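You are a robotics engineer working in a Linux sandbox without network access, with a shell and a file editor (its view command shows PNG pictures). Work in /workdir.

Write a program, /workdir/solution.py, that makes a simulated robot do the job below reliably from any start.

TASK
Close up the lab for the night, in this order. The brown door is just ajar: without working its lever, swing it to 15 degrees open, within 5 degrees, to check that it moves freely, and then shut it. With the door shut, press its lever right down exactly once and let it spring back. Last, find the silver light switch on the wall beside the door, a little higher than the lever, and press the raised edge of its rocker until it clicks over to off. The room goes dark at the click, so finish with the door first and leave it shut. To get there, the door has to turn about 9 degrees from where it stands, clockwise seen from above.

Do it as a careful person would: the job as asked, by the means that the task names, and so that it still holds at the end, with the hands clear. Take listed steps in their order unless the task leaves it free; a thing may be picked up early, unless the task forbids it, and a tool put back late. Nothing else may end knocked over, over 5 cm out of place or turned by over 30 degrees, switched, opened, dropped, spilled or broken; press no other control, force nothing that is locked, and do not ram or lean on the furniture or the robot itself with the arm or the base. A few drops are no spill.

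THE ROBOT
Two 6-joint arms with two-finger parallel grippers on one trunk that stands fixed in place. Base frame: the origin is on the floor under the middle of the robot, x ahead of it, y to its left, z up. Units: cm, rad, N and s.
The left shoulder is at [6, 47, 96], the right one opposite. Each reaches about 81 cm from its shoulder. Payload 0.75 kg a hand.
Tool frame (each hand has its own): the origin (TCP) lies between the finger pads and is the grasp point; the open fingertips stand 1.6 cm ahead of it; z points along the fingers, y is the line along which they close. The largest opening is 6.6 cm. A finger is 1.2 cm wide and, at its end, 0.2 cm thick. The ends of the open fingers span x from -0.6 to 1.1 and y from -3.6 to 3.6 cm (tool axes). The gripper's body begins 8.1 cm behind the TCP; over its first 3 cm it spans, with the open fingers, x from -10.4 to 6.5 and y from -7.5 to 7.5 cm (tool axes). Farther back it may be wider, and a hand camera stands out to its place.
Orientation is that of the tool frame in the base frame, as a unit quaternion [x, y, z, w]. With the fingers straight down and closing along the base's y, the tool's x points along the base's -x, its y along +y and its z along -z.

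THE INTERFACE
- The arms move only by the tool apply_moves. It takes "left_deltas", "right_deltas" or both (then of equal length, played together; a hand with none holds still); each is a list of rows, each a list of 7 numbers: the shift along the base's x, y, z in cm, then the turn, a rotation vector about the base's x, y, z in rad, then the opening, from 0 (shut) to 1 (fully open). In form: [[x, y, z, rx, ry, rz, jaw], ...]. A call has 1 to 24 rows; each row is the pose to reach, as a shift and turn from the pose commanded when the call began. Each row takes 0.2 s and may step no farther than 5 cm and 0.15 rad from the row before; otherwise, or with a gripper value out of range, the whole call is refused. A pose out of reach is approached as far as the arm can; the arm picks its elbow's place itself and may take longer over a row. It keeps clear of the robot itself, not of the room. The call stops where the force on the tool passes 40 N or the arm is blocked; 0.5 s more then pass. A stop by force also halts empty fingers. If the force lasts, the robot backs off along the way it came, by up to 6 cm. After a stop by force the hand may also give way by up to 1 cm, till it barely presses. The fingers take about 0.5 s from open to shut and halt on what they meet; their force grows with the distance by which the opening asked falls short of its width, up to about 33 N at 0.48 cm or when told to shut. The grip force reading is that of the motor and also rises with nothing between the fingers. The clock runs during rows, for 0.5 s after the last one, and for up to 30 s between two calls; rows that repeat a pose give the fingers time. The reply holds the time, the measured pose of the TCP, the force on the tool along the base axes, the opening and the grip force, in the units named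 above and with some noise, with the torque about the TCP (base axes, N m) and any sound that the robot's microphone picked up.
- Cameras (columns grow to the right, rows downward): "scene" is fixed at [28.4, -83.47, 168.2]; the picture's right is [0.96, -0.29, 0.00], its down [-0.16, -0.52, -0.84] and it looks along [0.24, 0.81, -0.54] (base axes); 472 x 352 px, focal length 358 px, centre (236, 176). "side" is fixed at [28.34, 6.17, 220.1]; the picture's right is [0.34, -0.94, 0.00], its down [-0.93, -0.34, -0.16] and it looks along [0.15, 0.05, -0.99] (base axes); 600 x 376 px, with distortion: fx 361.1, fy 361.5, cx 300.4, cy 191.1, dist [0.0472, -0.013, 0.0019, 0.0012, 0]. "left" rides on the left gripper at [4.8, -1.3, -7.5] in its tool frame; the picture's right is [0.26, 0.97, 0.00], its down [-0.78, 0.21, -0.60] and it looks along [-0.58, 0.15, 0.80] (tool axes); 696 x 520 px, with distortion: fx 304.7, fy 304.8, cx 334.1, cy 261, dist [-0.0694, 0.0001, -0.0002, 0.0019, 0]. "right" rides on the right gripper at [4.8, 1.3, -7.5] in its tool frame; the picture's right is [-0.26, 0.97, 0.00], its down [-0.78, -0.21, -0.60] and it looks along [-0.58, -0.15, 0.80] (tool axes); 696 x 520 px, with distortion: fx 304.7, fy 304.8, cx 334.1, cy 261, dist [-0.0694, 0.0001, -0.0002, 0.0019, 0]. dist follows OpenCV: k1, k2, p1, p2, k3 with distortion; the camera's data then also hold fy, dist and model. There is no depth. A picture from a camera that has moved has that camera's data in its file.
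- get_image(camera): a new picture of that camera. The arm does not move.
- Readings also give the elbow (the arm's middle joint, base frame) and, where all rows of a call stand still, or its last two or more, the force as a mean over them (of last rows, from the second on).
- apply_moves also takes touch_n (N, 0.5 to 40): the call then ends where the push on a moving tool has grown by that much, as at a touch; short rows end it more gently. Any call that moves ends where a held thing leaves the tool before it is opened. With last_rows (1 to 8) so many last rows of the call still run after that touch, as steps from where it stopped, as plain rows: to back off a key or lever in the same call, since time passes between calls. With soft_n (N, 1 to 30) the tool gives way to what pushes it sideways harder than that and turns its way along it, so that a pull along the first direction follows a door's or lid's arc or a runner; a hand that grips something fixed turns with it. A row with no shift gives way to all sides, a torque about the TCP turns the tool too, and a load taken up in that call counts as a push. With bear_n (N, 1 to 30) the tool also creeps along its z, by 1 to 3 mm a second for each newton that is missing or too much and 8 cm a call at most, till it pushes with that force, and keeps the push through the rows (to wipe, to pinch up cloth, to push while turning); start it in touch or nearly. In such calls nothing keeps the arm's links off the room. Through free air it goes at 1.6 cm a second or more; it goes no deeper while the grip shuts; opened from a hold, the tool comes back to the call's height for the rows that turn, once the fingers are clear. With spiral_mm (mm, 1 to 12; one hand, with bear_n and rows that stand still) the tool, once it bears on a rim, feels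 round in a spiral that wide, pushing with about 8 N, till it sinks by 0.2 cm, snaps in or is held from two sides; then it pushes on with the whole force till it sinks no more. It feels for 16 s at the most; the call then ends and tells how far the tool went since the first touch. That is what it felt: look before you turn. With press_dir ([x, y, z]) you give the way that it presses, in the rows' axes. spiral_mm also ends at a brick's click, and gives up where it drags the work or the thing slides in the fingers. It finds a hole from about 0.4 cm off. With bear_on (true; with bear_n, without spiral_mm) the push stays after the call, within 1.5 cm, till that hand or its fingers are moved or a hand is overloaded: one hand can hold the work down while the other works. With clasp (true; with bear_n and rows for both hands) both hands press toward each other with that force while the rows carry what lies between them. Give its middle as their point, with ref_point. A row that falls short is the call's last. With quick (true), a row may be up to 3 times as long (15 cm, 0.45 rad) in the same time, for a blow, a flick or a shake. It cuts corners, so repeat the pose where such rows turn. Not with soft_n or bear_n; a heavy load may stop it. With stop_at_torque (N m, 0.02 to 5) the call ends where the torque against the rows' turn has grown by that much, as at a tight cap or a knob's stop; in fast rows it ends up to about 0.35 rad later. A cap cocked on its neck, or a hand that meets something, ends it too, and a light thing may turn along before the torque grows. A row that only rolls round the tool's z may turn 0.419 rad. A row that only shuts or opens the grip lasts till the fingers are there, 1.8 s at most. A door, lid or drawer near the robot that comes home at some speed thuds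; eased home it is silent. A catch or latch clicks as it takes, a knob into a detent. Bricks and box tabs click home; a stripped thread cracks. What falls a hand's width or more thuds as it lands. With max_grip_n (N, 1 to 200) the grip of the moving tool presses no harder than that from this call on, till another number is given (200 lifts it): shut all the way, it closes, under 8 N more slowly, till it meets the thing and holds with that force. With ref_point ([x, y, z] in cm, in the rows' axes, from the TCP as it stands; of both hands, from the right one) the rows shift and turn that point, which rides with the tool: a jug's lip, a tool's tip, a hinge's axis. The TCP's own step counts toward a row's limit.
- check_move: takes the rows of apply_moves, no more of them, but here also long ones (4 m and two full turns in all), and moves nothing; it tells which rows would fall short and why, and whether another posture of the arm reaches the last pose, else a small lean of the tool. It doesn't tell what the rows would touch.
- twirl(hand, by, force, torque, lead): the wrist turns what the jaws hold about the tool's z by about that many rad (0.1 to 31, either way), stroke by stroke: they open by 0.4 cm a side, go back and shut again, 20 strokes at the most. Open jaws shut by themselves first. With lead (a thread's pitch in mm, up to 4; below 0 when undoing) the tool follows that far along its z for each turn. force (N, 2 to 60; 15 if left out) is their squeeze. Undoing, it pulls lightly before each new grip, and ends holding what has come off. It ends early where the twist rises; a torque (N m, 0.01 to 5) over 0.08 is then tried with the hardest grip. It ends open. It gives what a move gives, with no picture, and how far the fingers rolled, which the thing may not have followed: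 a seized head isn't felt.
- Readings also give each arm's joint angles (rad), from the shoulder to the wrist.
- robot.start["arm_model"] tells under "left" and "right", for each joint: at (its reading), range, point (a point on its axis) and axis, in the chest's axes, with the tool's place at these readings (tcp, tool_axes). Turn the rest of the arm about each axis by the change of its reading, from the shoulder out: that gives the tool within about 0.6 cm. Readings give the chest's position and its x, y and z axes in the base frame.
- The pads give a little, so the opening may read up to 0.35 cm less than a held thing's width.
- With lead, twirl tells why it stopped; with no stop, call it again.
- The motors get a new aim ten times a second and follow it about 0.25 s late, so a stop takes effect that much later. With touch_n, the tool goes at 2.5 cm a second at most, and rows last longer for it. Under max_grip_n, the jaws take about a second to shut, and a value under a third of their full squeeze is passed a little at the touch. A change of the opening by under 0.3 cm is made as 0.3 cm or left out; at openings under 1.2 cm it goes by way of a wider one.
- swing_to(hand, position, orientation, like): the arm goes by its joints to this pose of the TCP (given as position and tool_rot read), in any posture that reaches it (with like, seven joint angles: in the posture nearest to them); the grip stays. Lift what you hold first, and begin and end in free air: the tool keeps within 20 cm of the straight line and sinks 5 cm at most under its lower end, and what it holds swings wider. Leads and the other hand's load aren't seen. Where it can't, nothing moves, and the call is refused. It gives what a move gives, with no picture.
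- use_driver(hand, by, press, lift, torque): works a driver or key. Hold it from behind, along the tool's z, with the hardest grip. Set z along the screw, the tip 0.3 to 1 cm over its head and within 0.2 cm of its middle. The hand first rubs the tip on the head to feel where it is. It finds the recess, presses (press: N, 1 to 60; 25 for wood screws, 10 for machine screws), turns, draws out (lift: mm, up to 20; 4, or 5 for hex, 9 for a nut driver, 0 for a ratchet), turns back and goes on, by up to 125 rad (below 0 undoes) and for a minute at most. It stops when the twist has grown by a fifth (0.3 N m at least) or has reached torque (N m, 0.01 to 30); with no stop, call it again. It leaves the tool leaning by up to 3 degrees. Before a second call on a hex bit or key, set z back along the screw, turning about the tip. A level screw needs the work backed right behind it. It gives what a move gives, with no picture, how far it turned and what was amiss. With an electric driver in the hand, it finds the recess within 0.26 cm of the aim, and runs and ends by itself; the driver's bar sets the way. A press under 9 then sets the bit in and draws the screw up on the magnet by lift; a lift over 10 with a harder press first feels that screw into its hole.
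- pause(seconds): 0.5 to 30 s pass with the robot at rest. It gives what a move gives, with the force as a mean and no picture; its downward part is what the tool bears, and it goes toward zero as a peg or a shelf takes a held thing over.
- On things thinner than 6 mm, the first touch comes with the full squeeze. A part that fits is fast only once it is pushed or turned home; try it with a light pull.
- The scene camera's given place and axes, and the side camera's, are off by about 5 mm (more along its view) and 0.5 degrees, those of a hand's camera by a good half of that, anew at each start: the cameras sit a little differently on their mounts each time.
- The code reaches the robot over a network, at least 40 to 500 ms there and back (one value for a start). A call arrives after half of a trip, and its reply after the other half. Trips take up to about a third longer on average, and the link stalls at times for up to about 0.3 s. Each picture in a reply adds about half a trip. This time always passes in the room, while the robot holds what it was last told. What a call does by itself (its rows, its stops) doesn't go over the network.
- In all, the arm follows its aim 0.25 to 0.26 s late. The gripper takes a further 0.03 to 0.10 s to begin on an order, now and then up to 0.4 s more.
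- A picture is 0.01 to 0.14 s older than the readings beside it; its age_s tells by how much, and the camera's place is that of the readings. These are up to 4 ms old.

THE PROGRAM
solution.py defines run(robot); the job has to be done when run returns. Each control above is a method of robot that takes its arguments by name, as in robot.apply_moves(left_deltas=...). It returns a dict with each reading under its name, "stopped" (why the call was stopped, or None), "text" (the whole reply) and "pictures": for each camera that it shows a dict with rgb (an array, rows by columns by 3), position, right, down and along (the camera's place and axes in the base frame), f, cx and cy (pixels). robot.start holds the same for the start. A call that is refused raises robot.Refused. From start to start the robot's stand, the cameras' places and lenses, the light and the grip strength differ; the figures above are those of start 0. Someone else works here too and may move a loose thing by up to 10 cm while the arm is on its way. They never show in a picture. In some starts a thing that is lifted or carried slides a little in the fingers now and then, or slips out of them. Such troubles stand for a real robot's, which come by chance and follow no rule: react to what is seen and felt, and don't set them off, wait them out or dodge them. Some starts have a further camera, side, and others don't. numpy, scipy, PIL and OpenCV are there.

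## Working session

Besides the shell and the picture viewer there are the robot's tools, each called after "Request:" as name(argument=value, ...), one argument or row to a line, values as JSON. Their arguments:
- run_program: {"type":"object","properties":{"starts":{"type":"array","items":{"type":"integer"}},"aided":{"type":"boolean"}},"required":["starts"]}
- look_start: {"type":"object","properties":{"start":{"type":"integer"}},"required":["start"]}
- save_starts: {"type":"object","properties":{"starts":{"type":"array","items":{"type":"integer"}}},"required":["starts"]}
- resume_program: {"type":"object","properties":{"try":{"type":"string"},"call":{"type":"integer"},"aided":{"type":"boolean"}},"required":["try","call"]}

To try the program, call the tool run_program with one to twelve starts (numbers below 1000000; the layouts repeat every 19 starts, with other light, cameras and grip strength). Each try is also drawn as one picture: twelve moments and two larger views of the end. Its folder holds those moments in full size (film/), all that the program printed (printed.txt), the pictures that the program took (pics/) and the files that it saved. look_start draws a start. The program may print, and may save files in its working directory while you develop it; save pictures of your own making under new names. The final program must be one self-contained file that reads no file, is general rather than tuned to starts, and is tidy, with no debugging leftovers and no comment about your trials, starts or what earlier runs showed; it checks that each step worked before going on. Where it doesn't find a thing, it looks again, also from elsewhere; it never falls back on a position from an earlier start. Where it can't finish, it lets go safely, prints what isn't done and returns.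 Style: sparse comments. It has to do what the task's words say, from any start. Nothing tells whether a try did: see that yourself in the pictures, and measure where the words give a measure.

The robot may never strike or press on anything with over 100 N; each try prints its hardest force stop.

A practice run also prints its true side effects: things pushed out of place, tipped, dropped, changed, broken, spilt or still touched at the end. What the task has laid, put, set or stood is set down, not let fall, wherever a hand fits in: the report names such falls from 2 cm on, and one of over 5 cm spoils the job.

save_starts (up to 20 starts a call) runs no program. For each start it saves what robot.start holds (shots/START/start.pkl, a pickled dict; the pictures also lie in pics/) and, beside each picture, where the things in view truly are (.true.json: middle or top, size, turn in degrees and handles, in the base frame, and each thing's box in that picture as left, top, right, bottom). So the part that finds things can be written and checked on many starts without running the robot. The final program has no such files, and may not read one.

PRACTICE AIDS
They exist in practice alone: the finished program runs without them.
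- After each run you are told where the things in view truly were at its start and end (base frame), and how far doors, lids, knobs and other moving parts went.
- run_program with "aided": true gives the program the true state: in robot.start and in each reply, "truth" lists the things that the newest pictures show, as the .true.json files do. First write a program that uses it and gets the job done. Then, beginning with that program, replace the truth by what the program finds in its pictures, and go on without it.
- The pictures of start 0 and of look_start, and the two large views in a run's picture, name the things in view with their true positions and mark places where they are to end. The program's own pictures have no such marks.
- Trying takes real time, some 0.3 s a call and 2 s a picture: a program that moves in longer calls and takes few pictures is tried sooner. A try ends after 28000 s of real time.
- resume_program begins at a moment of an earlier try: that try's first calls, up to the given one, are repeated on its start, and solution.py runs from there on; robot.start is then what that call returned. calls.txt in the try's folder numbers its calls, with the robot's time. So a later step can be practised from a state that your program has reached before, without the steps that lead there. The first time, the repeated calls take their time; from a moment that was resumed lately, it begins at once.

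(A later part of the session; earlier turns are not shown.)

View /workdir/scratch/m_scene.png

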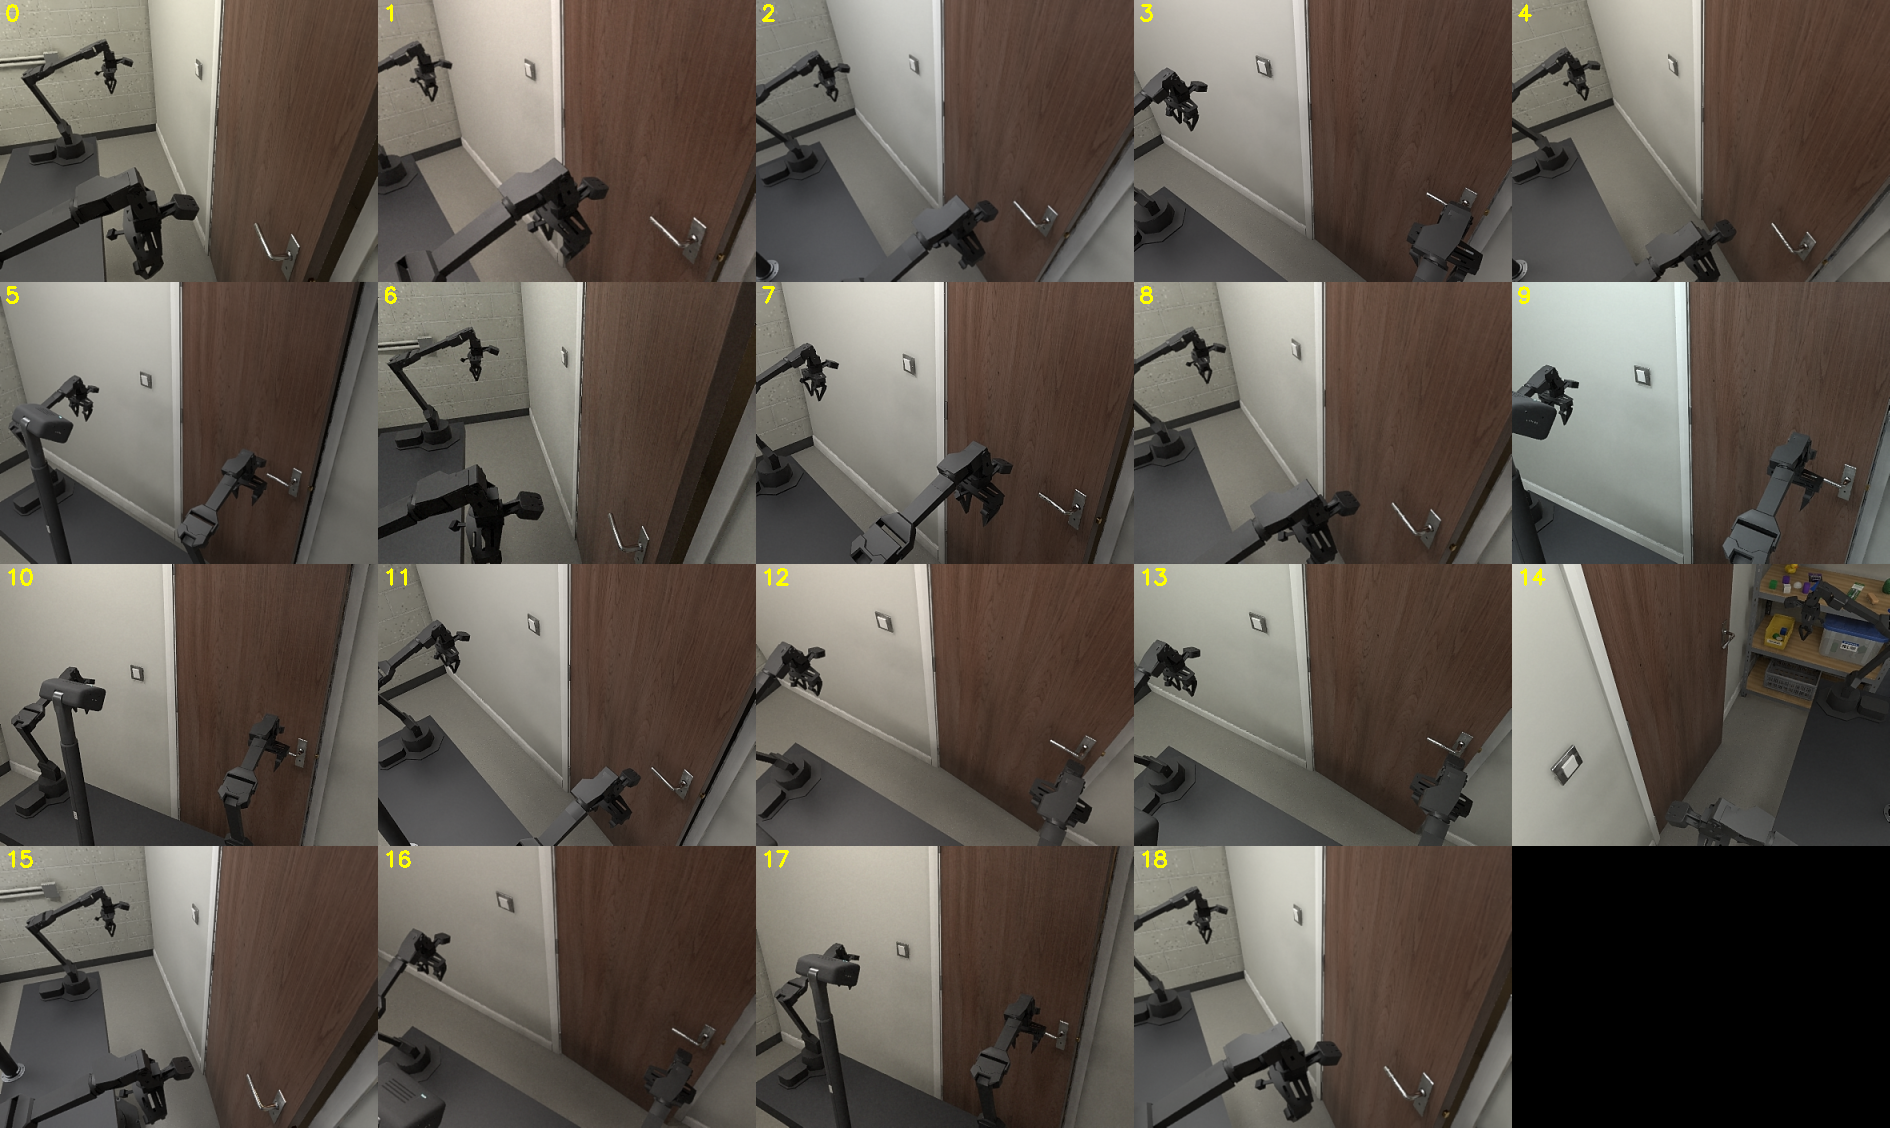

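View /workdir/scratch/m_right.png

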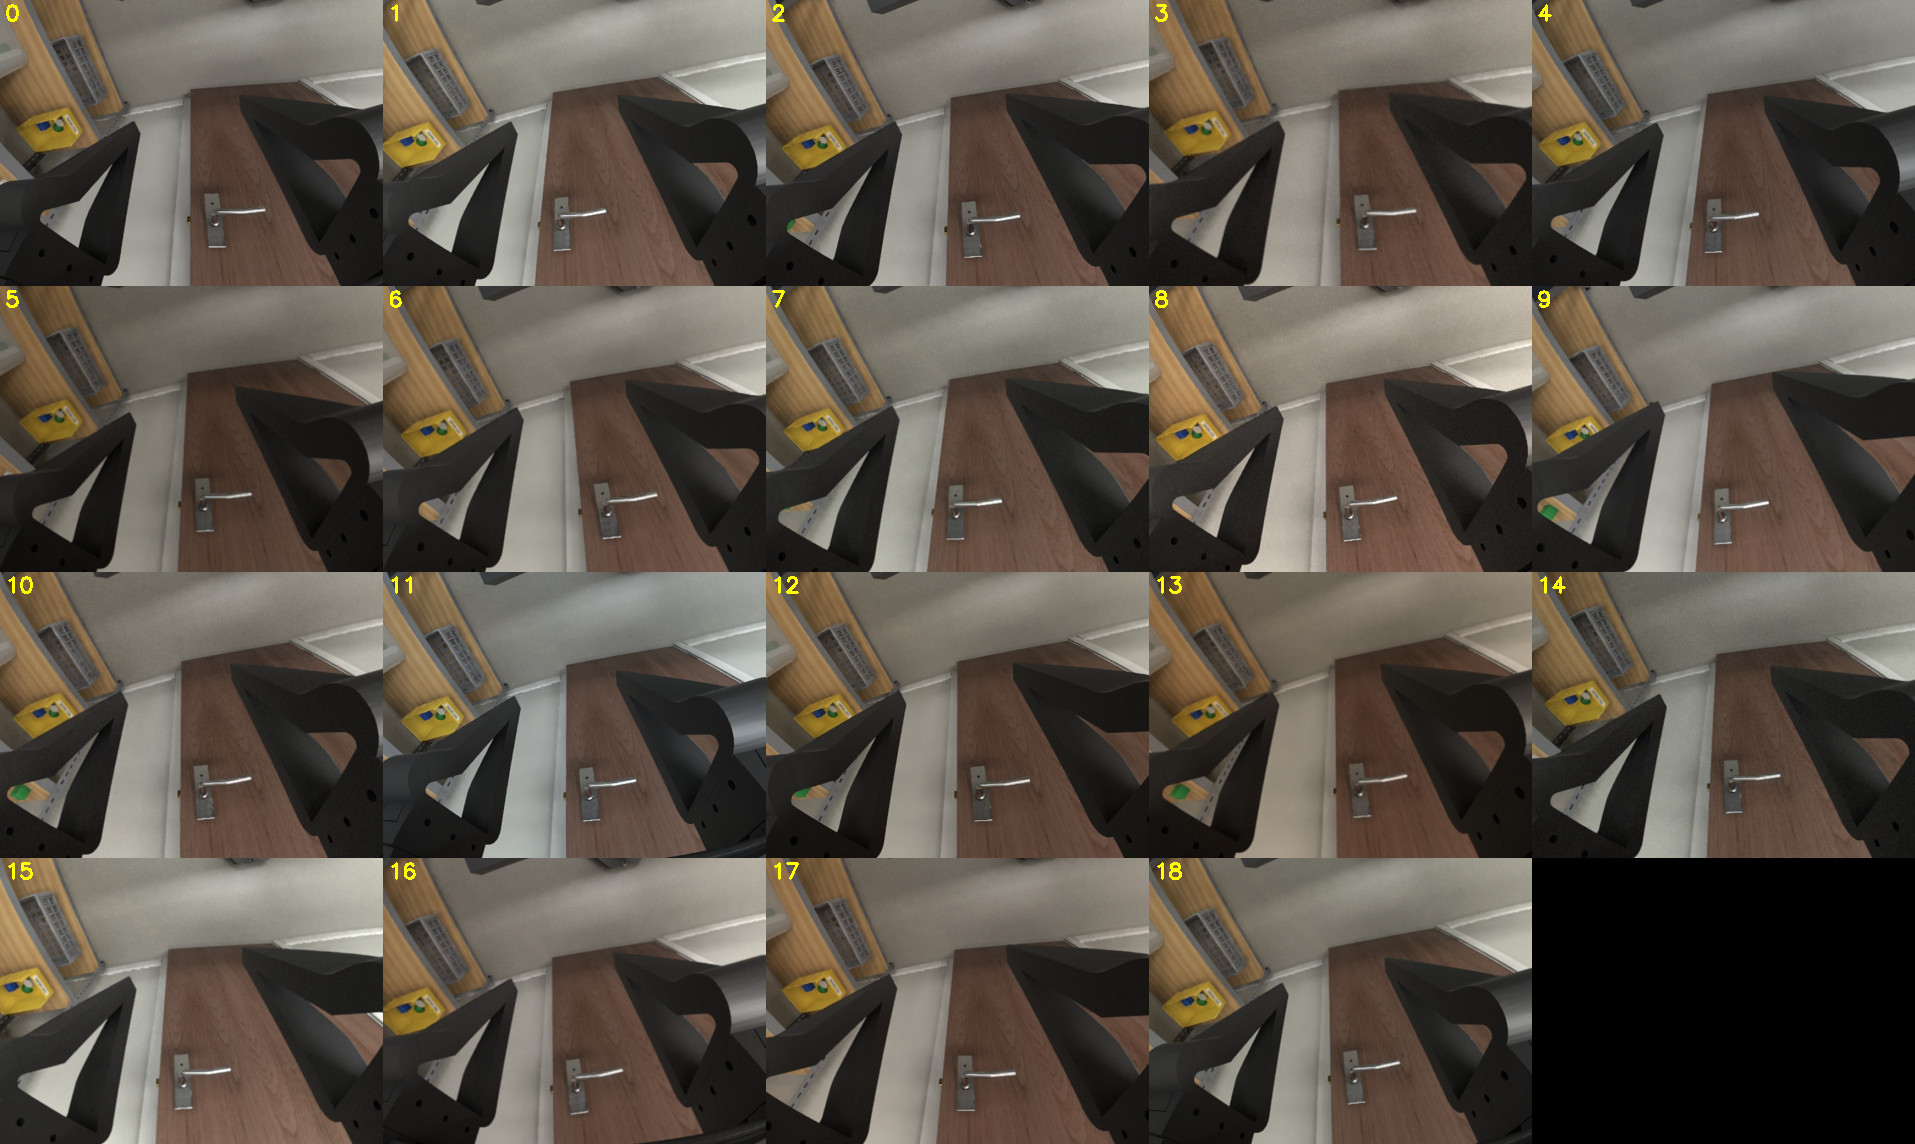

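View /workdir/scratch/m_side.png

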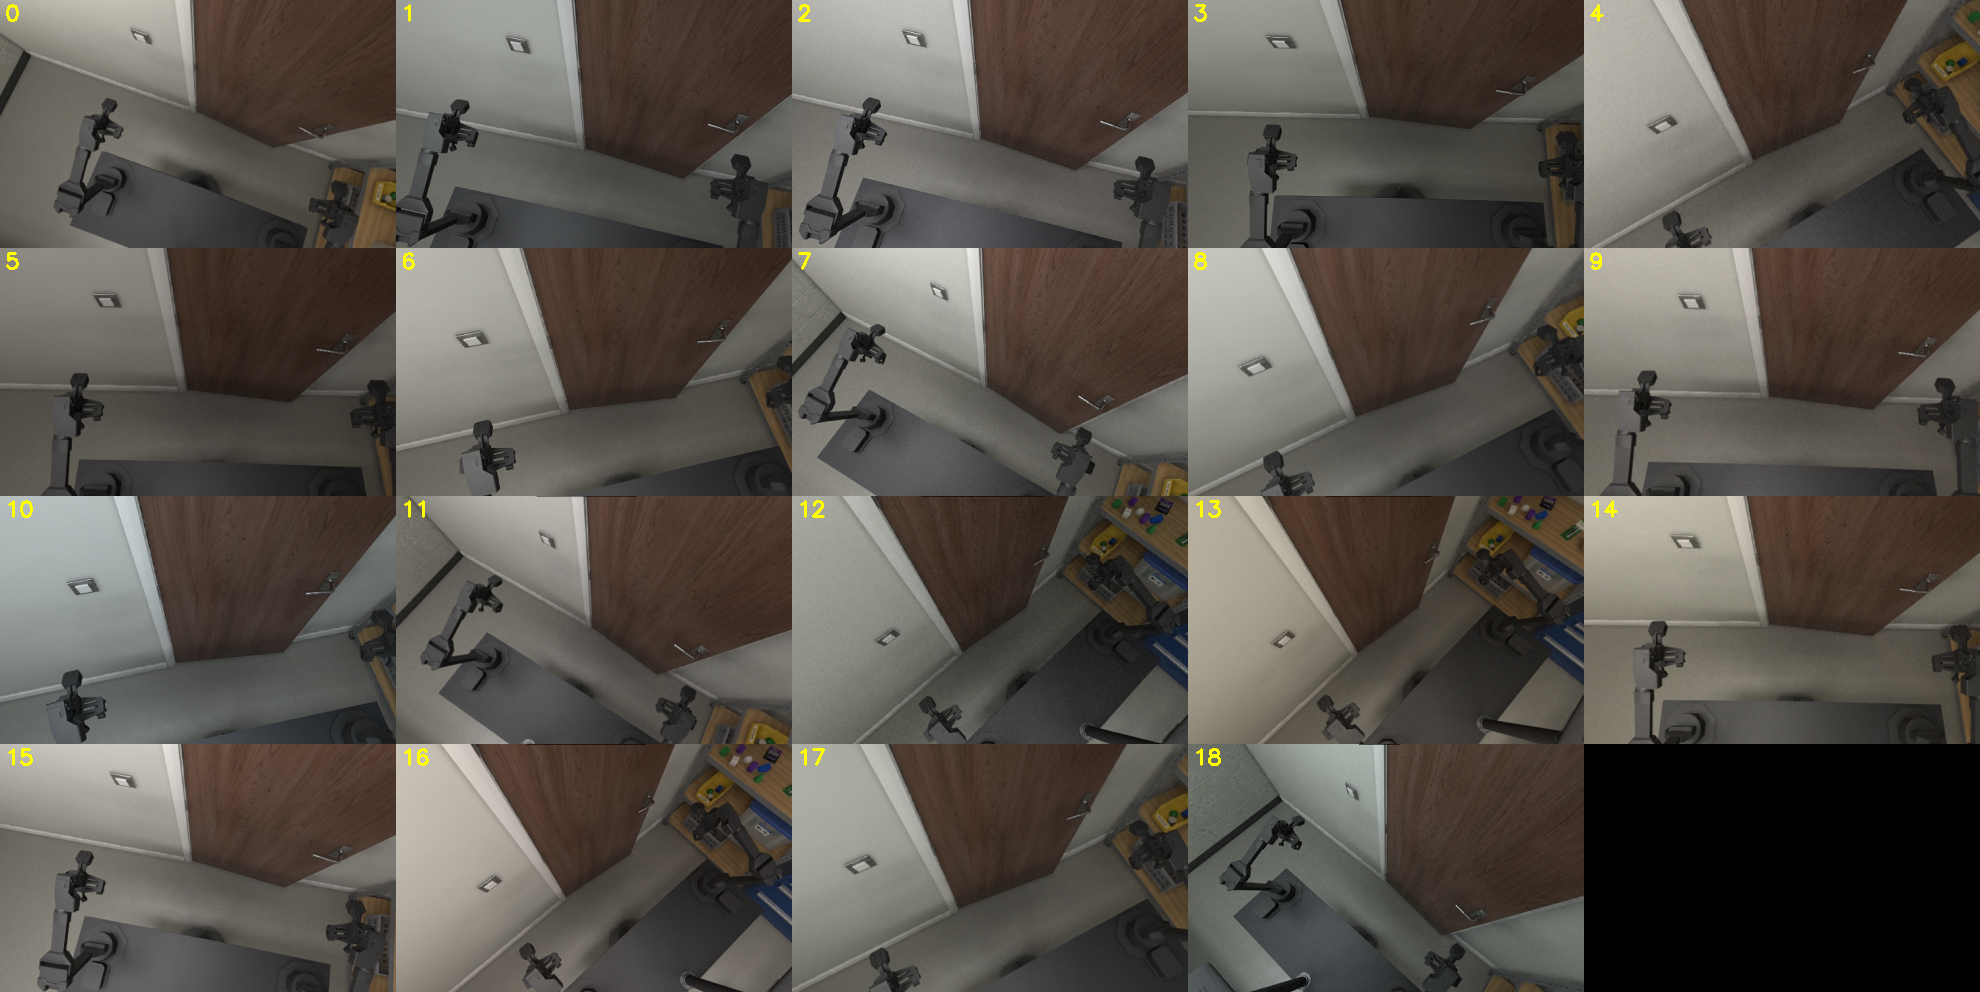

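```bash
cd /workdir; cat > scratch/lib.py <<'E'
import pickle
import numpy as np
from scipy.spatial.transform import Rotation as Rot
np.set_printoptions(precision=2, suppress=True, linewidth=160)
LOG=[]
def frame(yaw=0,pitch=0,roll=0):
    base=Rot.from_matrix([[0,0,1],[0,1,0],[-1,0,0]])
    return Rot.from_euler('ZYX',[yaw,-pitch,roll],degrees=True)*base
class Arm:
    def __init__(s,robot,side):
        s.r=robot;s.side=side;s.last=robot.start;s.jaw=s.last[side+'_gripper_width']/6.6
        s.jaw=float(np.clip(s.jaw,0,1))
    @property
    def p(s): return np.array(s.last[s.side+'_position'],float)
    @property
    def R(s): return Rot.from_quat(s.last[s.side+'_tool_rot'])
    @property
    def F(s): return np.array(s.last[s.side+'_ft_force'],float)
    def rows(s,rows,tag='',**kw):
        s.last=s.r.apply_moves(**{s.side+'_deltas':[[float(v) for v in r] for r in rows]},**kw)
        s.jaw=rows[-1][6]
        s.log(tag)
        return s.last
    def log(s,tag):
        l=s.last
        e=(s.R*frame().inv()).as_euler('ZYX',degrees=True)*[1,-1,1]
        print(tag,s.side,'t',l['time_s'],'p',s.p,'ypr',e,'F',s.F,'w',l[s.side+'_gripper_width'],l[s.side+'_gripper_force'],'stop',l['stopped'],{k:v for k,v in l.items() if 'sound' in k or 'heard' in k},[(t['name'][-6:],t.get('now')) for t in l.get('truth',[]) if isinstance(t,dict)])
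        LOG.append((tag,l))
    def move(s,d,turn=(0,0,0),jaw=None,step=3.,tag='',hold=0,**kw):
        jaw=s.jaw if jaw is None else jaw
        d=np.array(d,float);turn=np.array(turn,float)
        n=int(min(24-hold,max(1,np.ceil(np.linalg.norm(d)/step),np.ceil(np.linalg.norm(turn)/0.12))))
        rows=[[*(d*k/n),*(turn*k/n),jaw] for k in range(1,n+1)]
        return s.rows(rows+rows[-1:]*hold,tag,**kw)
    def goto(s,p,R=None,jaw=None,**kw):
        turn=np.zeros(3) if R is None else (R*s.R.inv()).as_rotvec()
        return s.move(np.array(p)-s.p,turn,jaw,**kw)
    def pic(s,tag,cam=None):
        r=s.r.get_image(camera=cam or s.side)
        LOG.append((tag,r))
        return r
def dump(): pickle.dump(LOG,open('log.pkl','wb'))
E
cat > scratch/e1.py <<'E'
def run(robot):
    T={t['name']:t for t in robot.start['truth']}
    print(T)
    y0=T['door lever']['pivot'][1]; ys=T['light switch rocker']['pivot'][1]
    R=Arm(robot,'right');L=Arm(robot,'left')
    r=R.goto([42,y0+3,108],frame(0,-35,0),tag='r1')
    print(r['text']); print(r.keys(), r['pictures'].keys())
    r=R.pic('r1p'); print(r['text']); print(r.keys())
    R.goto([50,y0+3,102],frame(-6,0,0),tag='r2')
    R.goto([50,y0+3,102],frame(-6,0,90),tag='r3')
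    R.goto([57,y0+3,102],frame(-6,0,90),tag='r4')
    R.goto([50,y0+3,102],frame(-6,0,0),tag='r5')
    R.goto([50,y0+3,102],frame(-6,0,-90),tag='r6')
    R.goto([57,y0+3,102],frame(-6,0,-90),tag='r7')
    L.goto([50,ys,122],frame(0,-30,0),tag='l1')
    L.goto([62,ys,119],frame(0,-25,0),tag='l2')
    L.goto([68,ys,117],frame(0,-20,0),jaw=0,tag='l3')
    print(L.last['text'])
    dump()
E
cat scratch/lib.py scratch/e1.py > solution.py
```

```text
(no output)
```

Request:
run_program(
  starts=[0],
  aided=true,
)

```text
start 0: the program ran to its end; ended at 18 s after 11 calls; force stops 0; side effects: none; picture: runs/002_start0/film.png
truly, at the start (base frame, cm): door middle [73.1, -15.0, 99.9], turned to 6.0 degrees (shut 0.0, open 100.0); door lever middle [70.1, -43.7, 102.1], turned to -0.0 degrees (shut 0.0, open 40.0); light switch rocker middle [73.4, 50.0, 119.3], turned to 7.0 degrees (shut -7.0, open 7.0)
truly, at the end (base frame, cm): door middle [73.1, -15.0, 99.9], turned to 6.0 degrees (shut 0.0, open 100.0); door lever middle [70.1, -43.7, 102.1], turned to -0.0 degrees (shut 0.0, open 40.0); light switch rocker middle [73.4, 50.0, 119.3], turned to 7.0 degrees (shut -7.0, open 7.0)
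truly, parts that move: door turns from 0 (shut) to 100 (open) degrees: 6 at the start, 6 to 6 on the way, 6 at the end; door lever turns from 0 (shut) to 40 (open) degrees: -0 at the start, -0 to -0 on the way, -0 at the end; light switch rocker turns from -7 (shut) to 7 (open) degrees: 7 at the start, 7 to 7 on the way, 7 at the end
ue', 'right_gripper_width', 'right_gripper_force', 'right_joint angles', 'right_elbow', "right joints allow a turn about the tool's z of", 'chest position', 'chest axes', 'truth', 'pictures']) dict_keys([])
taken
dict_keys(['stopped', 'text', 'taken', 'truth', 'pictures'])
r2 right t 4.8 p [ 49.7  -44.52 102.05] ypr [-6.16 -0.14 -0.33] F [-5.5 -1.7  4.9] w 6.6 0.1 stop None {} [('door', 6.0), (' lever', -0.0), ('rocker', 7.0)]
r3 right t 5.8 p [ 49.68 -44.27 101.83] ypr [-6.58 -0.09  8.69] F [-9.9 -3.   1.4] w 6.6 0.0 stop None {} [('door', 6.0), (' lever', -0.0), ('rocker', 7.0)]
r4 right t 6.6 p [ 49.7 -44.2 101.8] ypr [-7.12 -0.5   9.39] F [-10.2  -3.3  -1.4] w 6.6 0.0 stop None {} [('door', 6.0), (' lever', -0.0), ('rocker', 7.0)]
r5 right t 7.6 p [ 49.99 -44.25 102.02] ypr [-5.59 -0.1   0.4 ] F [-10.8  -0.4  -0.6] w 6.6 0.1 stop None {} [('door', 6.0), (' lever', -0.0), ('rocker', 7.0)]
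r6 right t 11.0 p [ 50.17 -44.22 101.43] ypr [ -4.59  -1.84 -89.96] F [-4.9 -0.2 -6.4] w 6.6 0.0 stop None {} [('door', 6.0), (' lever', -0.0), ('rocker', 7.0)]
r7 right t 12.2 p [ 56.77 -44.44 102.66] ypr [ -6.13   0.75 -90.13] F [-12.9  -0.5   2.8] w 6.6 0.0 stop None {} [('door', 6.0), (' lever', -0.0), ('rocker', 7.0)]
l1 left t 14.6 p [ 49.77  49.87 122.05] ypr [ -0.2 -30.1   0.2] F [ 1.6 -0.7  7.4] w 6.6 0.1 stop None {} [('door', 6.0), (' lever', -0.0), ('rocker', 7.0)]
l2 left t 16.2 p [ 61.99  50.17 118.3 ] ypr [  0.49 -25.99  -0.05] F [-14.4   0.1  -7.8] w 6.6 0.0 stop None {} [('door', 6.0), (' lever', -0.0), ('rocker', 7.0)]
l3 left t 17.5 p [ 68.06  50.1  116.77] ypr [ -0.17 -19.95  -0.03] F [-16.3  -1.4  -4.8] w 0.0 26.1 stop None {} [('door', 6.0), (' lever', -0.0), ('rocker', 7.0)]
time_s: 17.5
left_position: [68.06, 50.1, 116.77]
left_tool_rot: [0.001, 0.819, -0.001, 0.574]
left_ft_force: [-16.3, -1.4, -4.8]
left_torque: [0.04, 0.39, -0.08]
left_gripper_width: 0.0
left_gripper_force: 26.1
left_joint angles: [-0.073, 0.258, 0.0, 1.307, 0.206, 0.363, -0.22]
left_elbow: [19.4, 48.0, 123.47]
right_position: [56.96, -44.41, 102.76]
right_tool_rot: [0.469, -0.521, 0.53, -0.476]
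right_ft_force: [-9.6, -0.9, 3.4]
right_torque: [0.05, -0.03, -0.08]
right_gripper_width: 6.6
right_gripper_force: 0.1
right_joint angles: [0.15, 0.176, 0.0, 2.222, -2.803, 0.873, 1.34]
right_elbow: [17.02, -45.29, 124.5]
left joints allow a turn about the tool's z of: [2.793, -3.316]
chest position: [-0.03, -0.0, 96.01]
chest axes: [[1.0, 0.0, 0.0], [0.0, 1.0, 0.0], [0.0, 0.0, 1.0]]
```

```bash
cd /workdir; ls -R runs/002_start0; cat runs/002_start0/printed.txt | cut -c1-400 | head -50; cat runs/002_start0/calls.txt | cut -c1-200
```

```text
runs/002_start0:
calls.txt
film
film.png
log.pkl
pics
printed.txt
solution.py

runs/002_start0/film:
00_0s.png
01_0s.png
02_6s.png
03_6s.png
04_6s.png
05_11s.png
06_11s.png
07_16s.png
08_16s.png
09_16s.png
10_18s.png
11_18s.png

runs/002_start0/pics:
000_left.json
000_left.png
000_right.json
000_right.png
000_scene.json
000_scene.png
000_side.json
000_side.png
002_right.json
002_right.png
{'door': {'name': 'door', 'centre': [73.1, -15.0, 99.9], 'handles': [[62.3, -41.3, 97.8]], 'moves': 'turns', 'axis': [0.0, 0.0, -1.0], 'pivot': [74.8, 24.2, 100.0], 'now': 6.0, 'shut_open': [0.0, 100.0]}, 'door lever': {'name': 'door lever', 'centre': [70.1, -43.7, 102.1], 'handles': [[62.6, -39.9, 102.2]], 'moves': 'turns', 'axis': [-0.99, 0.1, 0.0], 'pivot': [67.7, -47.4, 102.0], 'now': -0.0, 's
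r1 right t 2.4 p [ 42.   -44.51 108.01] ypr [ -0.06 -35.38   0.06] F [ 5.3 -0.1  5.7] w 6.6 0.1 stop None {} [('door', 6.0), (' lever', -0.0), ('rocker', 7.0)]
time_s: 2.4
left_position: [30.03, 47.04, 115.81]
left_tool_rot: [0.0, 1.0, 0.0, -0.003]
left_ft_force: [-0.5, -0.4, -1.7]
left_torque: [0.11, -0.25, 0.04]
left_gripper_width: 6.6
left_gripper_force: 0.1
left_joint angles: [-0.002, -0.335, 0.0, 1.585, 0.0, 1.901, -0.003]
left_elbow: [1.71, 46.99, 126.29]
right_position: [42.0, -44.51, 108.01]
right_tool_rot: [0.001, 0.889, 0.0, 0.459]
right_ft_force: [5.3, -0.1, 5.7]
right_torque: [0.03, 0.18, -0.03]
right_gripper_width: 6.6
right_gripper_force: 0.1
right_joint angles: [0.127, -0.515, 0.0, 2.269, -0.241, 0.452, 0.291]
right_elbow: [-3.49, -48.19, 125.0]
right joints allow a turn about the tool's z of: [2.793, -3.316]
chest position: [-0.03, -0.0, 96.01]
chest axes: [[1.0, 0.0, 0.0], [0.0, 1.0, 0.0], [0.0, 0.0, 1.0]]
dict_keys(['stopped', 'text', 'time_s', 'left_position', 'left_tool_rot', 'left_ft_force', 'left_torque', 'left_gripper_width', 'left_gripper_force', 'left_joint angles', 'left_elbow', 'right_position', 'right_tool_rot', 'right_ft_force', 'right_torque', 'right_gripper_width', 'right_gripper_force', 'right_joint angles', 'right_elbow', "right joints allow a turn about the tool's z of", 'chest posi
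taken
dict_keys(['stopped', 'text', 'taken', 'truth', 'pictures'])
r2 right t 4.8 p [ 49.7  -44.52 102.05] ypr [-6.16 -0.14 -0.33] F [-5.5 -1.7  4.9] w 6.6 0.1 stop None {} [('door', 6.0), (' lever', -0.0), ('rocker', 7.0)]
r3 right t 5.8 p [ 49.68 -44.27 101.83] ypr [-6.58 -0.09  8.69] F [-9.9 -3.   1.4] w 6.6 0.0 stop None {} [('door', 6.0), (' lever', -0.0), ('rocker', 7.0)]
r4 right t 6.6 p [ 49.7 -44.2 101.8] ypr [-7.12 -0.5   9.39] F [-10.2  -3.3  -1.4] w 6.6 0.0 stop None {} [('door', 6.0), (' lever', -0.0), ('rocker', 7.0)]
r5 right t 7.6 p [ 49.99 -44.25 102.02] ypr [-5.59 -0.1   0.4 ] F [-10.8  -0.4  -0.6] w 6.6 0.1 stop None {} [('door', 6.0), (' lever', -0.0), ('rocker', 7.0)]
r6 right t 11.0 p [ 50.17 -44.22 101.43] ypr [ -4.59  -1.84 -89.96] F [-4.9 -0.2 -6.4] w 6.6 0.0 stop None {} [('door', 6.0), (' lever', -0.0), ('rocker', 7.0)]
r7 right t 12.2 p [ 56.77 -44.44 102.66] ypr [ -6.13   0.75 -90.13] F [-12.9  -0.5   2.8] w 6.6 0.0 stop None {} [('door', 6.0), (' lever', -0.0), ('rocker', 7.0)]
l1 left t 14.6 p [ 49.77  49.87 122.05] ypr [ -0.2 -30.1   0.2] F [ 1.6 -0.7  7.4] w 6.6 0.1 stop None {} [('door', 6.0), (' lever', -0.0), ('rocker', 7.0)]
l2 left t 16.2 p [ 61.99  50.17 118.3 ] ypr [  0.49 -25.99  -0.05] F [-14.4   0.1  -7.8] w 6.6 0.0 stop None {} [('door', 6.0), (' lever', -0.0), ('rocker', 7.0)]
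l3 left t 17.5 p [ 68.06  50.1  116.77] ypr [ -0.17 -19.95  -0.03] F [-16.3  -1.4  -4.8] w 0.0 26.1 stop None {} [('door', 6.0), (' lever', -0.0), ('rocker', 7.0)]
time_s: 17.5
left_position: [68.06, 50.1, 116.77]
left_tool_rot: [0.001, 0.819, -0.001, 0.574]
left_ft_force: [-16.3, -1.4, -4.8]
left_torque: [0.04, 0.39, -0.08]
left_gripper_width: 0.0
left_gripper_force: 26.1
left_joint angles: [-0.073, 0.258, 0.0, 1.307, 0.206, 0.363, -0.22]
left_elbow: [19.4, 48.0, 123.47]
right_position: [56.96, -44.41, 102.76]
right_tool_rot: [0.469, -0.521, 0.53, -0.476]
right_ft_force: [-9.6, -0.9, 3.4]
right_torque: [0.05, -0.03, -0.08]
right_gripper_width: 6.6
right_gripper_force: 0.1
right_joint angles: [0.15, 0.176, 0.0, 2.222, -2.803, 0.873, 1.34]
1 2.4 s apply_moves
2 2.5 s get_image
3 4.8 s apply_moves
4 5.8 s apply_moves
5 6.6 s apply_moves
6 7.6 s apply_moves
7 11.0 s apply_moves
8 12.2 s apply_moves
9 14.6 s apply_moves
10 16.2 s apply_moves
11 17.5 s apply_moves
```

View /workdir/runs/002_start0/film.png

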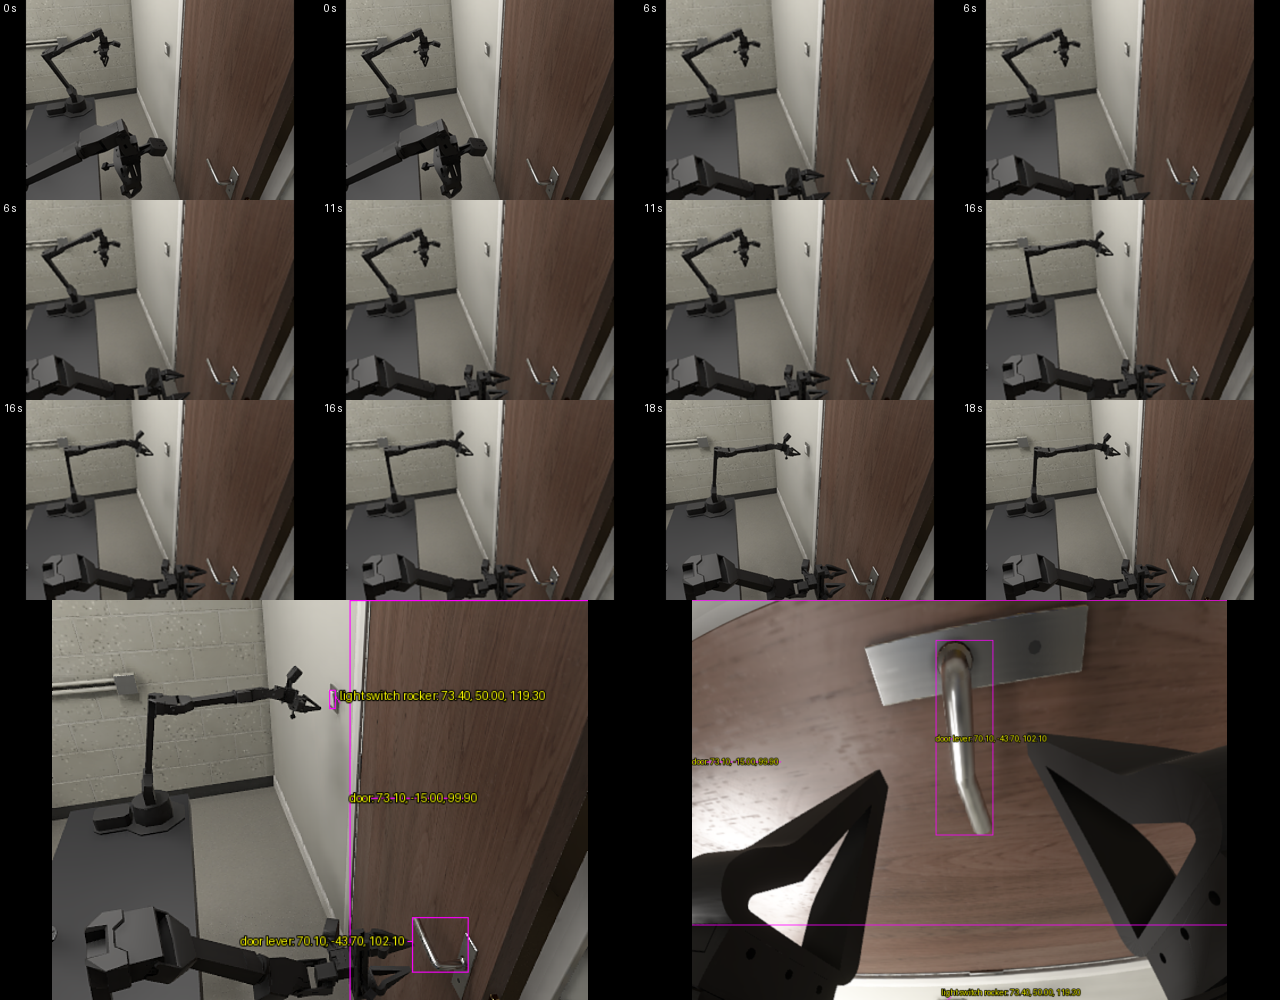

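```bash
cd /workdir; cat >> scratch/lib.py <<'E'
from scipy.optimize import least_squares
def fk(m,q):
    R=np.eye(3);t=np.zeros(3)
    for a,p,q0,qi in zip(m['axis'],m['point'],m['at'],q):
        a=np.array(a);p=np.array(p)
        Q=Rot.from_rotvec(a*(qi-q0)).as_matrix()
        t=t+R@(p-Q@p);R=R@Q
    return R@np.array(m['tcp'])+t, R@np.array(m['tool_axes']).T
def ik(start,side,p,R,q0):
    m=start['arm_model'][side];c=np.array(start['chest position'])
    idx=[0,1,3,4,5,6];rg=np.array(m['range'])[idx]
    def full(x):
        q=np.zeros(7);q[idx]=x;return q
    def f(x):
        a,b=fk(m,full(x))
        return np.r_[a+c-p,20*(Rot.from_matrix(b)*R.inv()).as_rotvec()]
    s=least_squares(f,np.array(q0)[idx],bounds=(rg[:,0],rg[:,1]))
    return full(s.x),np.linalg.norm(s.fun)
def swing(A,p,R,tag='',q0=(0,0,0,2,0,-0.6,0)):
    q,e=ik(A.r.start,A.side,np.array(p,float),R,q0)
    A.last=A.r.swing_to(hand=A.side,position=[float(v) for v in p],orientation=[float(v) for v in R.as_quat()],like=[float(v) for v in q])
    A.log(tag);print('   q',q,e,A.last[A.side+'_joint angles'])
E
cat > scratch/t1.py <<'E'
exec(open('scratch/lib.py').read())
d=pickle.load(open('shots/0/start.pkl','rb'))
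for p,a in [((40,-44,102),(0,0,0)),((45,-44,102),(0,0,-90)),((50,-44,102),(-6,0,-90)),((62,-44,102),(-6,0,-90)),((51,-41,102),(-15,0,-90)),((70,-44,102),(0,0,-90)),((70,-54,102),(0,0,-90)),((70,-44,94),(0,0,-90)),((70,-44,102),(0,0,179))]:
    print(p,a,*ik(d,'right',np.array(p),frame(*a),(0,0,0,2,0,-0.6,0)))
for p,a in [((45,45,117),(0,0,0)),((55,45,117),(0,0,0)),((72,45,117),(0,0,0)),((72,40,117),(0,0,0)),((72,40,117),(0,10,0)),((72,40,117),(0,15,0)),((72,40,121.5),(0,15,0)),((72,40,117),(0,-30,0))]:
    print(p,a,*ik(d,'left',np.array(p),frame(*a),(0,0,0,2,0,-0.6,0)))
E
python3 scratch/t1.py
cat > scratch/e2.py <<'E'
def run(robot):
    T={t['name']:t for t in robot.start['truth']}
    y0=T['door lever']['pivot'][1]; ys=T['light switch rocker']['pivot'][1]
    R=Arm(robot,'right');L=Arm(robot,'left')
    def g(A,p,a,tag,**kw):
        A.goto(p,frame(*a),tag=tag,**kw);A.pic(tag)
    swing(R,[46,y0+3,112],frame(0,-25,0),tag='r0',q0=(0,0,0,2,0,0.5,0));R.pic('r0')
    swing(R,[48,y0-6,102],frame(0,0,-90),tag='r1');R.pic('r1')
    g(R,[48,y0-12,102],(0,0,-90),'r2')
    g(R,[48,y0-6,110],(0,0,-90),'r3')
    g(R,[48,y0-6,94],(0,0,-90),'r4')
    g(R,[55,y0-2,102],(-6,0,-90),'r5')
    g(R,[58,y0+2,102],(-6,0,-90),'r6')
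    g(R,[55,y0+2,102],(-6,0,0),'r7')
    g(R,[55,y0+5,97],(-6,0,0),'r8')
    g(R,[55,y0+5,102],(-6,0,90),'r9')
    swing(L,[50,ys,112],frame(0,5,0),tag='l1');L.pic('l1')
    g(L,[60,ys,112],(0,5,0),'l2')
    g(L,[60,ys+6,112],(0,5,0),'l3')
    g(L,[66,ys,116],(0,10,0),'l4')
    g(L,[69,ys,116.5],(0,10,0),'l5',jaw=0,hold=3)
    dump()
E
cat scratch/lib.py scratch/e2.py > solution.py
```

```text
(40, -44, 102) (0, 0, 0) [ 0.21 -0.3   0.    2.82  0.26 -0.97 -0.15] 1.4989434145645372e-12
(45, -44, 102) (0, 0, -90) [ 0.16 -0.13  0.    2.66  0.19 -0.97 -1.68] 2.1529065197572534e-13
(50, -44, 102) (-6, 0, -90) [ 0.21  0.02  0.    2.47  0.39 -0.96 -1.8 ] 1.0371194601633445e-13
(62, -44, 102) (-6, 0, -90) [ 0.14  0.31  0.    2.02  0.35 -0.79 -1.82] 4.8094061813504164e-14
(51, -41, 102) (-15, 0, -90) [ 0.41  0.11  0.    2.35  0.8  -1.05 -2.04] 6.306731314976815e-14
(70, -44, 102) (0, 0, -90) [ 0.07  0.5   0.    1.68  0.12 -0.62 -1.67] 3.1921180593967164e-14
(70, -54, 102) (0, 0, -90) [-0.16  0.52  0.    1.66 -0.27 -0.63 -1.35] 3.350667067240833e-14
(70, -44, 94) (0, 0, -90) [ 0.07  0.68  0.    1.7   0.1  -0.81 -1.64] 1.2732646376388823e-13
(70, -44, 102) (0, 0, 179) [ 0.07  0.5   0.    1.68  0.12 -0.62  3.03] 1.2727448847556885e-10
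(45, 45, 117) (0, 0, 0) [ 0.1  -0.52  0.    2.36  0.38 -0.29 -0.36] 9.090688309591189e-13
(55, 45, 117) (0, 0, 0) [ 0.07 -0.17  0.    2.07  0.21 -0.33 -0.2 ] 3.253876361711349e-13
(72, 45, 117) (0, 0, 0) [ 0.04  0.37  0.    1.36  0.27 -0.16 -0.27] 5.300517204388727e-13
(72, 40, 117) (0, 0, 0) [ 0.15  0.39  0.    1.33  0.8  -0.21 -0.79] 4.0232385199020104e-14
(72, 40, 117) (0, 10, 0) [ 0.15  0.43  0.    1.39  0.35 -0.45 -0.34] 3.255023363531975e-14
(72, 40, 117) (0, 15, 0) [ 0.15  0.45  0.    1.41  0.27 -0.57 -0.27] 4.770077514023759e-14
(72, 40, 121.5) (0, 15, 0) [ 0.15  0.42  0.    1.31  0.34 -0.44 -0.35] 4.671335999470231e-13
(72, 40, 117) (0, -30, 0) [ 0.14  0.53  0.    0.76 -0.17  0.81  0.19] 7.197106422406414e-13
```

Request:
run_program(
  starts=[0],
  aided=true,
)

```text
start 0: the program ran to its end; ended at 31 s after 30 calls; force stops 0; side effects: none; picture: runs/003_start0/film.png
truly, at the start (base frame, cm): door middle [73.1, -15.0, 99.9], turned to 6.0 degrees (shut 0.0, open 100.0); door lever middle [70.1, -43.7, 102.1], turned to -0.0 degrees (shut 0.0, open 40.0); light switch rocker middle [73.4, 50.0, 119.3], turned to 7.0 degrees (shut -7.0, open 7.0)
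truly, at the end (base frame, cm): door middle [73.1, -15.0, 99.9], turned to 6.0 degrees (shut 0.0, open 100.0); door lever middle [70.1, -43.7, 102.1], turned to -0.0 degrees (shut 0.0, open 40.0); light switch rocker middle [73.4, 50.0, 119.3], turned to 7.0 degrees (shut -7.0, open 7.0)
truly, parts that move: door turns from 0 (shut) to 100 (open) degrees: 6 at the start, 6 to 6 on the way, 6 at the end; door lever turns from 0 (shut) to 40 (open) degrees: -0 at the start, -0 to -0 on the way, -0 at the end; light switch rocker turns from -7 (shut) to 7 (open) degrees: 7 at the start, 7 to 7 on the way, 7 at the end
97, 0.449]
r1 right t 5.0 p [ 48.09 -53.25 101.98] ypr [  0.23  -0.34 -90.11] F [1.9 0.2 8.3] w 6.6 0.1 stop None {} [('door', 6.0), (' lever', -0.0), ('rocker', 7.0)]
   q [-0.28 -0.03  0.    2.53 -0.34 -0.96 -1.37] 1.613500150503013e-12 [-0.278, -0.03, 0.0, 2.531, -0.346, -0.953, -1.368]
r2 right t 6.3 p [ 47.66 -59.29 101.43] ypr [ -0.06  -0.86 -89.83] F [-9.8  6.9  3.4] w 6.6 0.0 stop None {} [('door', 6.0), (' lever', -0.0), ('rocker', 7.0)]
r3 right t 7.9 p [ 48.31 -53.79 108.68] ypr [  0.    -1.26 -89.66] F [ -0.2  -1.9 -11.1] w 6.6 0.0 stop None {} [('door', 6.0), (' lever', -0.0), ('rocker', 7.0)]
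r4 right t 9.6 p [ 47.99 -53.36  95.98] ypr [ -0.05   2.12 -90.4 ] F [ 4.1 -3.4  7.4] w 6.6 0.1 stop None {} [('door', 6.0), (' lever', -0.0), ('rocker', 7.0)]
r5 right t 11.2 p [ 54.7  -49.33  99.71] ypr [ -6.03  -2.1  -90.51] F [ -1.4  -0.4 -12.5] w 6.6 0.0 stop None {} [('door', 6.0), (' lever', -0.0), ('rocker', 7.0)]
r6 right t 12.6 p [ 57.92 -45.51 103.57] ypr [ -6.31   1.14 -89.82] F [-14.   -2.6   2.8] w 6.6 0.1 stop None {} [('door', 6.0), (' lever', -0.0), ('rocker', 7.0)]
r7 right t 16.2 p [ 55.6  -45.3  100.81] ypr [-7.55 -1.98 -0.7 ] F [15.1  1.4 -6.9] w 6.6 0.1 stop None {} [('door', 6.0), (' lever', -0.0), ('rocker', 7.0)]
r8 right t 17.6 p [ 54.79 -42.44  98.71] ypr [-5.61  1.75  0.82] F [ 2.6 -1.   6.4] w 6.6 0.1 stop None {} [('door', 6.0), (' lever', -0.0), ('rocker', 7.0)]
r9 right t 20.9 p [ 54.79 -42.22  99.88] ypr [-6.45 -2.8  88.81] F [ -1.7   0.5 -12.8] w 6.6 0.1 stop None {} [('door', 6.0), (' lever', -0.0), ('rocker', 7.0)]
l1 left t 24.8 p [ 50.05  49.88 111.87] ypr [-0.16  4.46  0.01] F [ 1.3 -0.2  7.6] w 6.6 0.1 stop None {} [('door', 6.0), (' lever', -0.0), ('rocker', 7.0)]
   q [-0.12 -0.22  0.    2.37 -0.2  -0.67  0.17] 8.062638053345187e-13 [-0.122, -0.227, 0.0, 2.368, -0.202, -0.658, 0.169]
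l2 left t 26.4 p [ 59.75  50.16 111.39] ypr [ 0.09  4.46 -0.25] F [-12.7   0.8  -1.2] w 6.6 0.1 stop None {} [('door', 6.0), (' lever', -0.0), ('rocker', 7.0)]
l3 left t 27.6 p [ 60.05  55.81 111.79] ypr [ 0.33  4.78 -0.18] F [-12.3  -3.9   0.8] w 6.6 0.1 stop None {} [('door', 6.0), (' lever', -0.0), ('rocker', 7.0)]
l4 left t 29.1 p [ 66.04  50.24 115.93] ypr [-0.28 10.23  0.43] F [-14.8   0.3  -2.3] w 6.6 0.1 stop None {} [('door', 6.0), (' lever', -0.0), ('rocker', 7.0)]
l5 left t 30.9 p [ 69.09  50.02 116.5 ] ypr [ 0.01  9.98 -0.16] F [-17.1   1.4  -3. ] w 0.0 26.2 stop None {} [('door', 6.0), (' lever', -0.0), ('rocker', 7.0)]
```

```bash
cd /workdir; cat > scratch/sheet.py <<'E'
import sys,glob,cv2,numpy as np,os
def sheet(files,out,cols=3,sc=1.0):
    ims=[]
    for f in files:
        im=cv2.imread(f)
        im=cv2.resize(im,(int(696*sc),int(520*sc)),interpolation=cv2.INTER_AREA)
        cv2.putText(im,(f.split('/')[-3][:14]+' ' if f.count('/')>2 else '')+os.path.basename(f)[:-4],(5,16),0,0.5,(0,255,255),1)
        ims.append(im)
    while len(ims)%cols: ims.append(ims[0]*0)
    cv2.imwrite(out,np.vstack([np.hstack(ims[i:i+cols]) for i in range(0,len(ims),cols)]))
if __name__=='__main__':
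    sheet(sys.argv[3:],'scratch/sheet.png',int(sys.argv[1]),float(sys.argv[2]))
E
ls runs/003_start0/pics/*.png; python3 scratch/sheet.py 3 0.85 $(ls runs/003_start0/pics/*right.png | tail -n +3); cp scratch/sheet.png scratch/s1.png;  python3 scratch/sheet.py 3 0.85 $(ls runs/003_start0/pics/*left.png | tail -n +2) runs/003_start0/pics/002_right.png
```

```text
runs/003_start0/pics/000_left.png
runs/003_start0/pics/000_right.png
runs/003_start0/pics/000_scene.png
runs/003_start0/pics/000_side.png
runs/003_start0/pics/002_right.png
runs/003_start0/pics/004_right.png
runs/003_start0/pics/007_right.png
runs/003_start0/pics/009_right.png
runs/003_start0/pics/011_right.png
runs/003_start0/pics/014_right.png
runs/003_start0/pics/016_right.png
runs/003_start0/pics/019_right.png
runs/003_start0/pics/021_right.png
runs/003_start0/pics/023_right.png
runs/003_start0/pics/026_left.png
runs/003_start0/pics/028_left.png
runs/003_start0/pics/030_left.png
runs/003_start0/pics/032_left.png
runs/003_start0/pics/035_left.png
```

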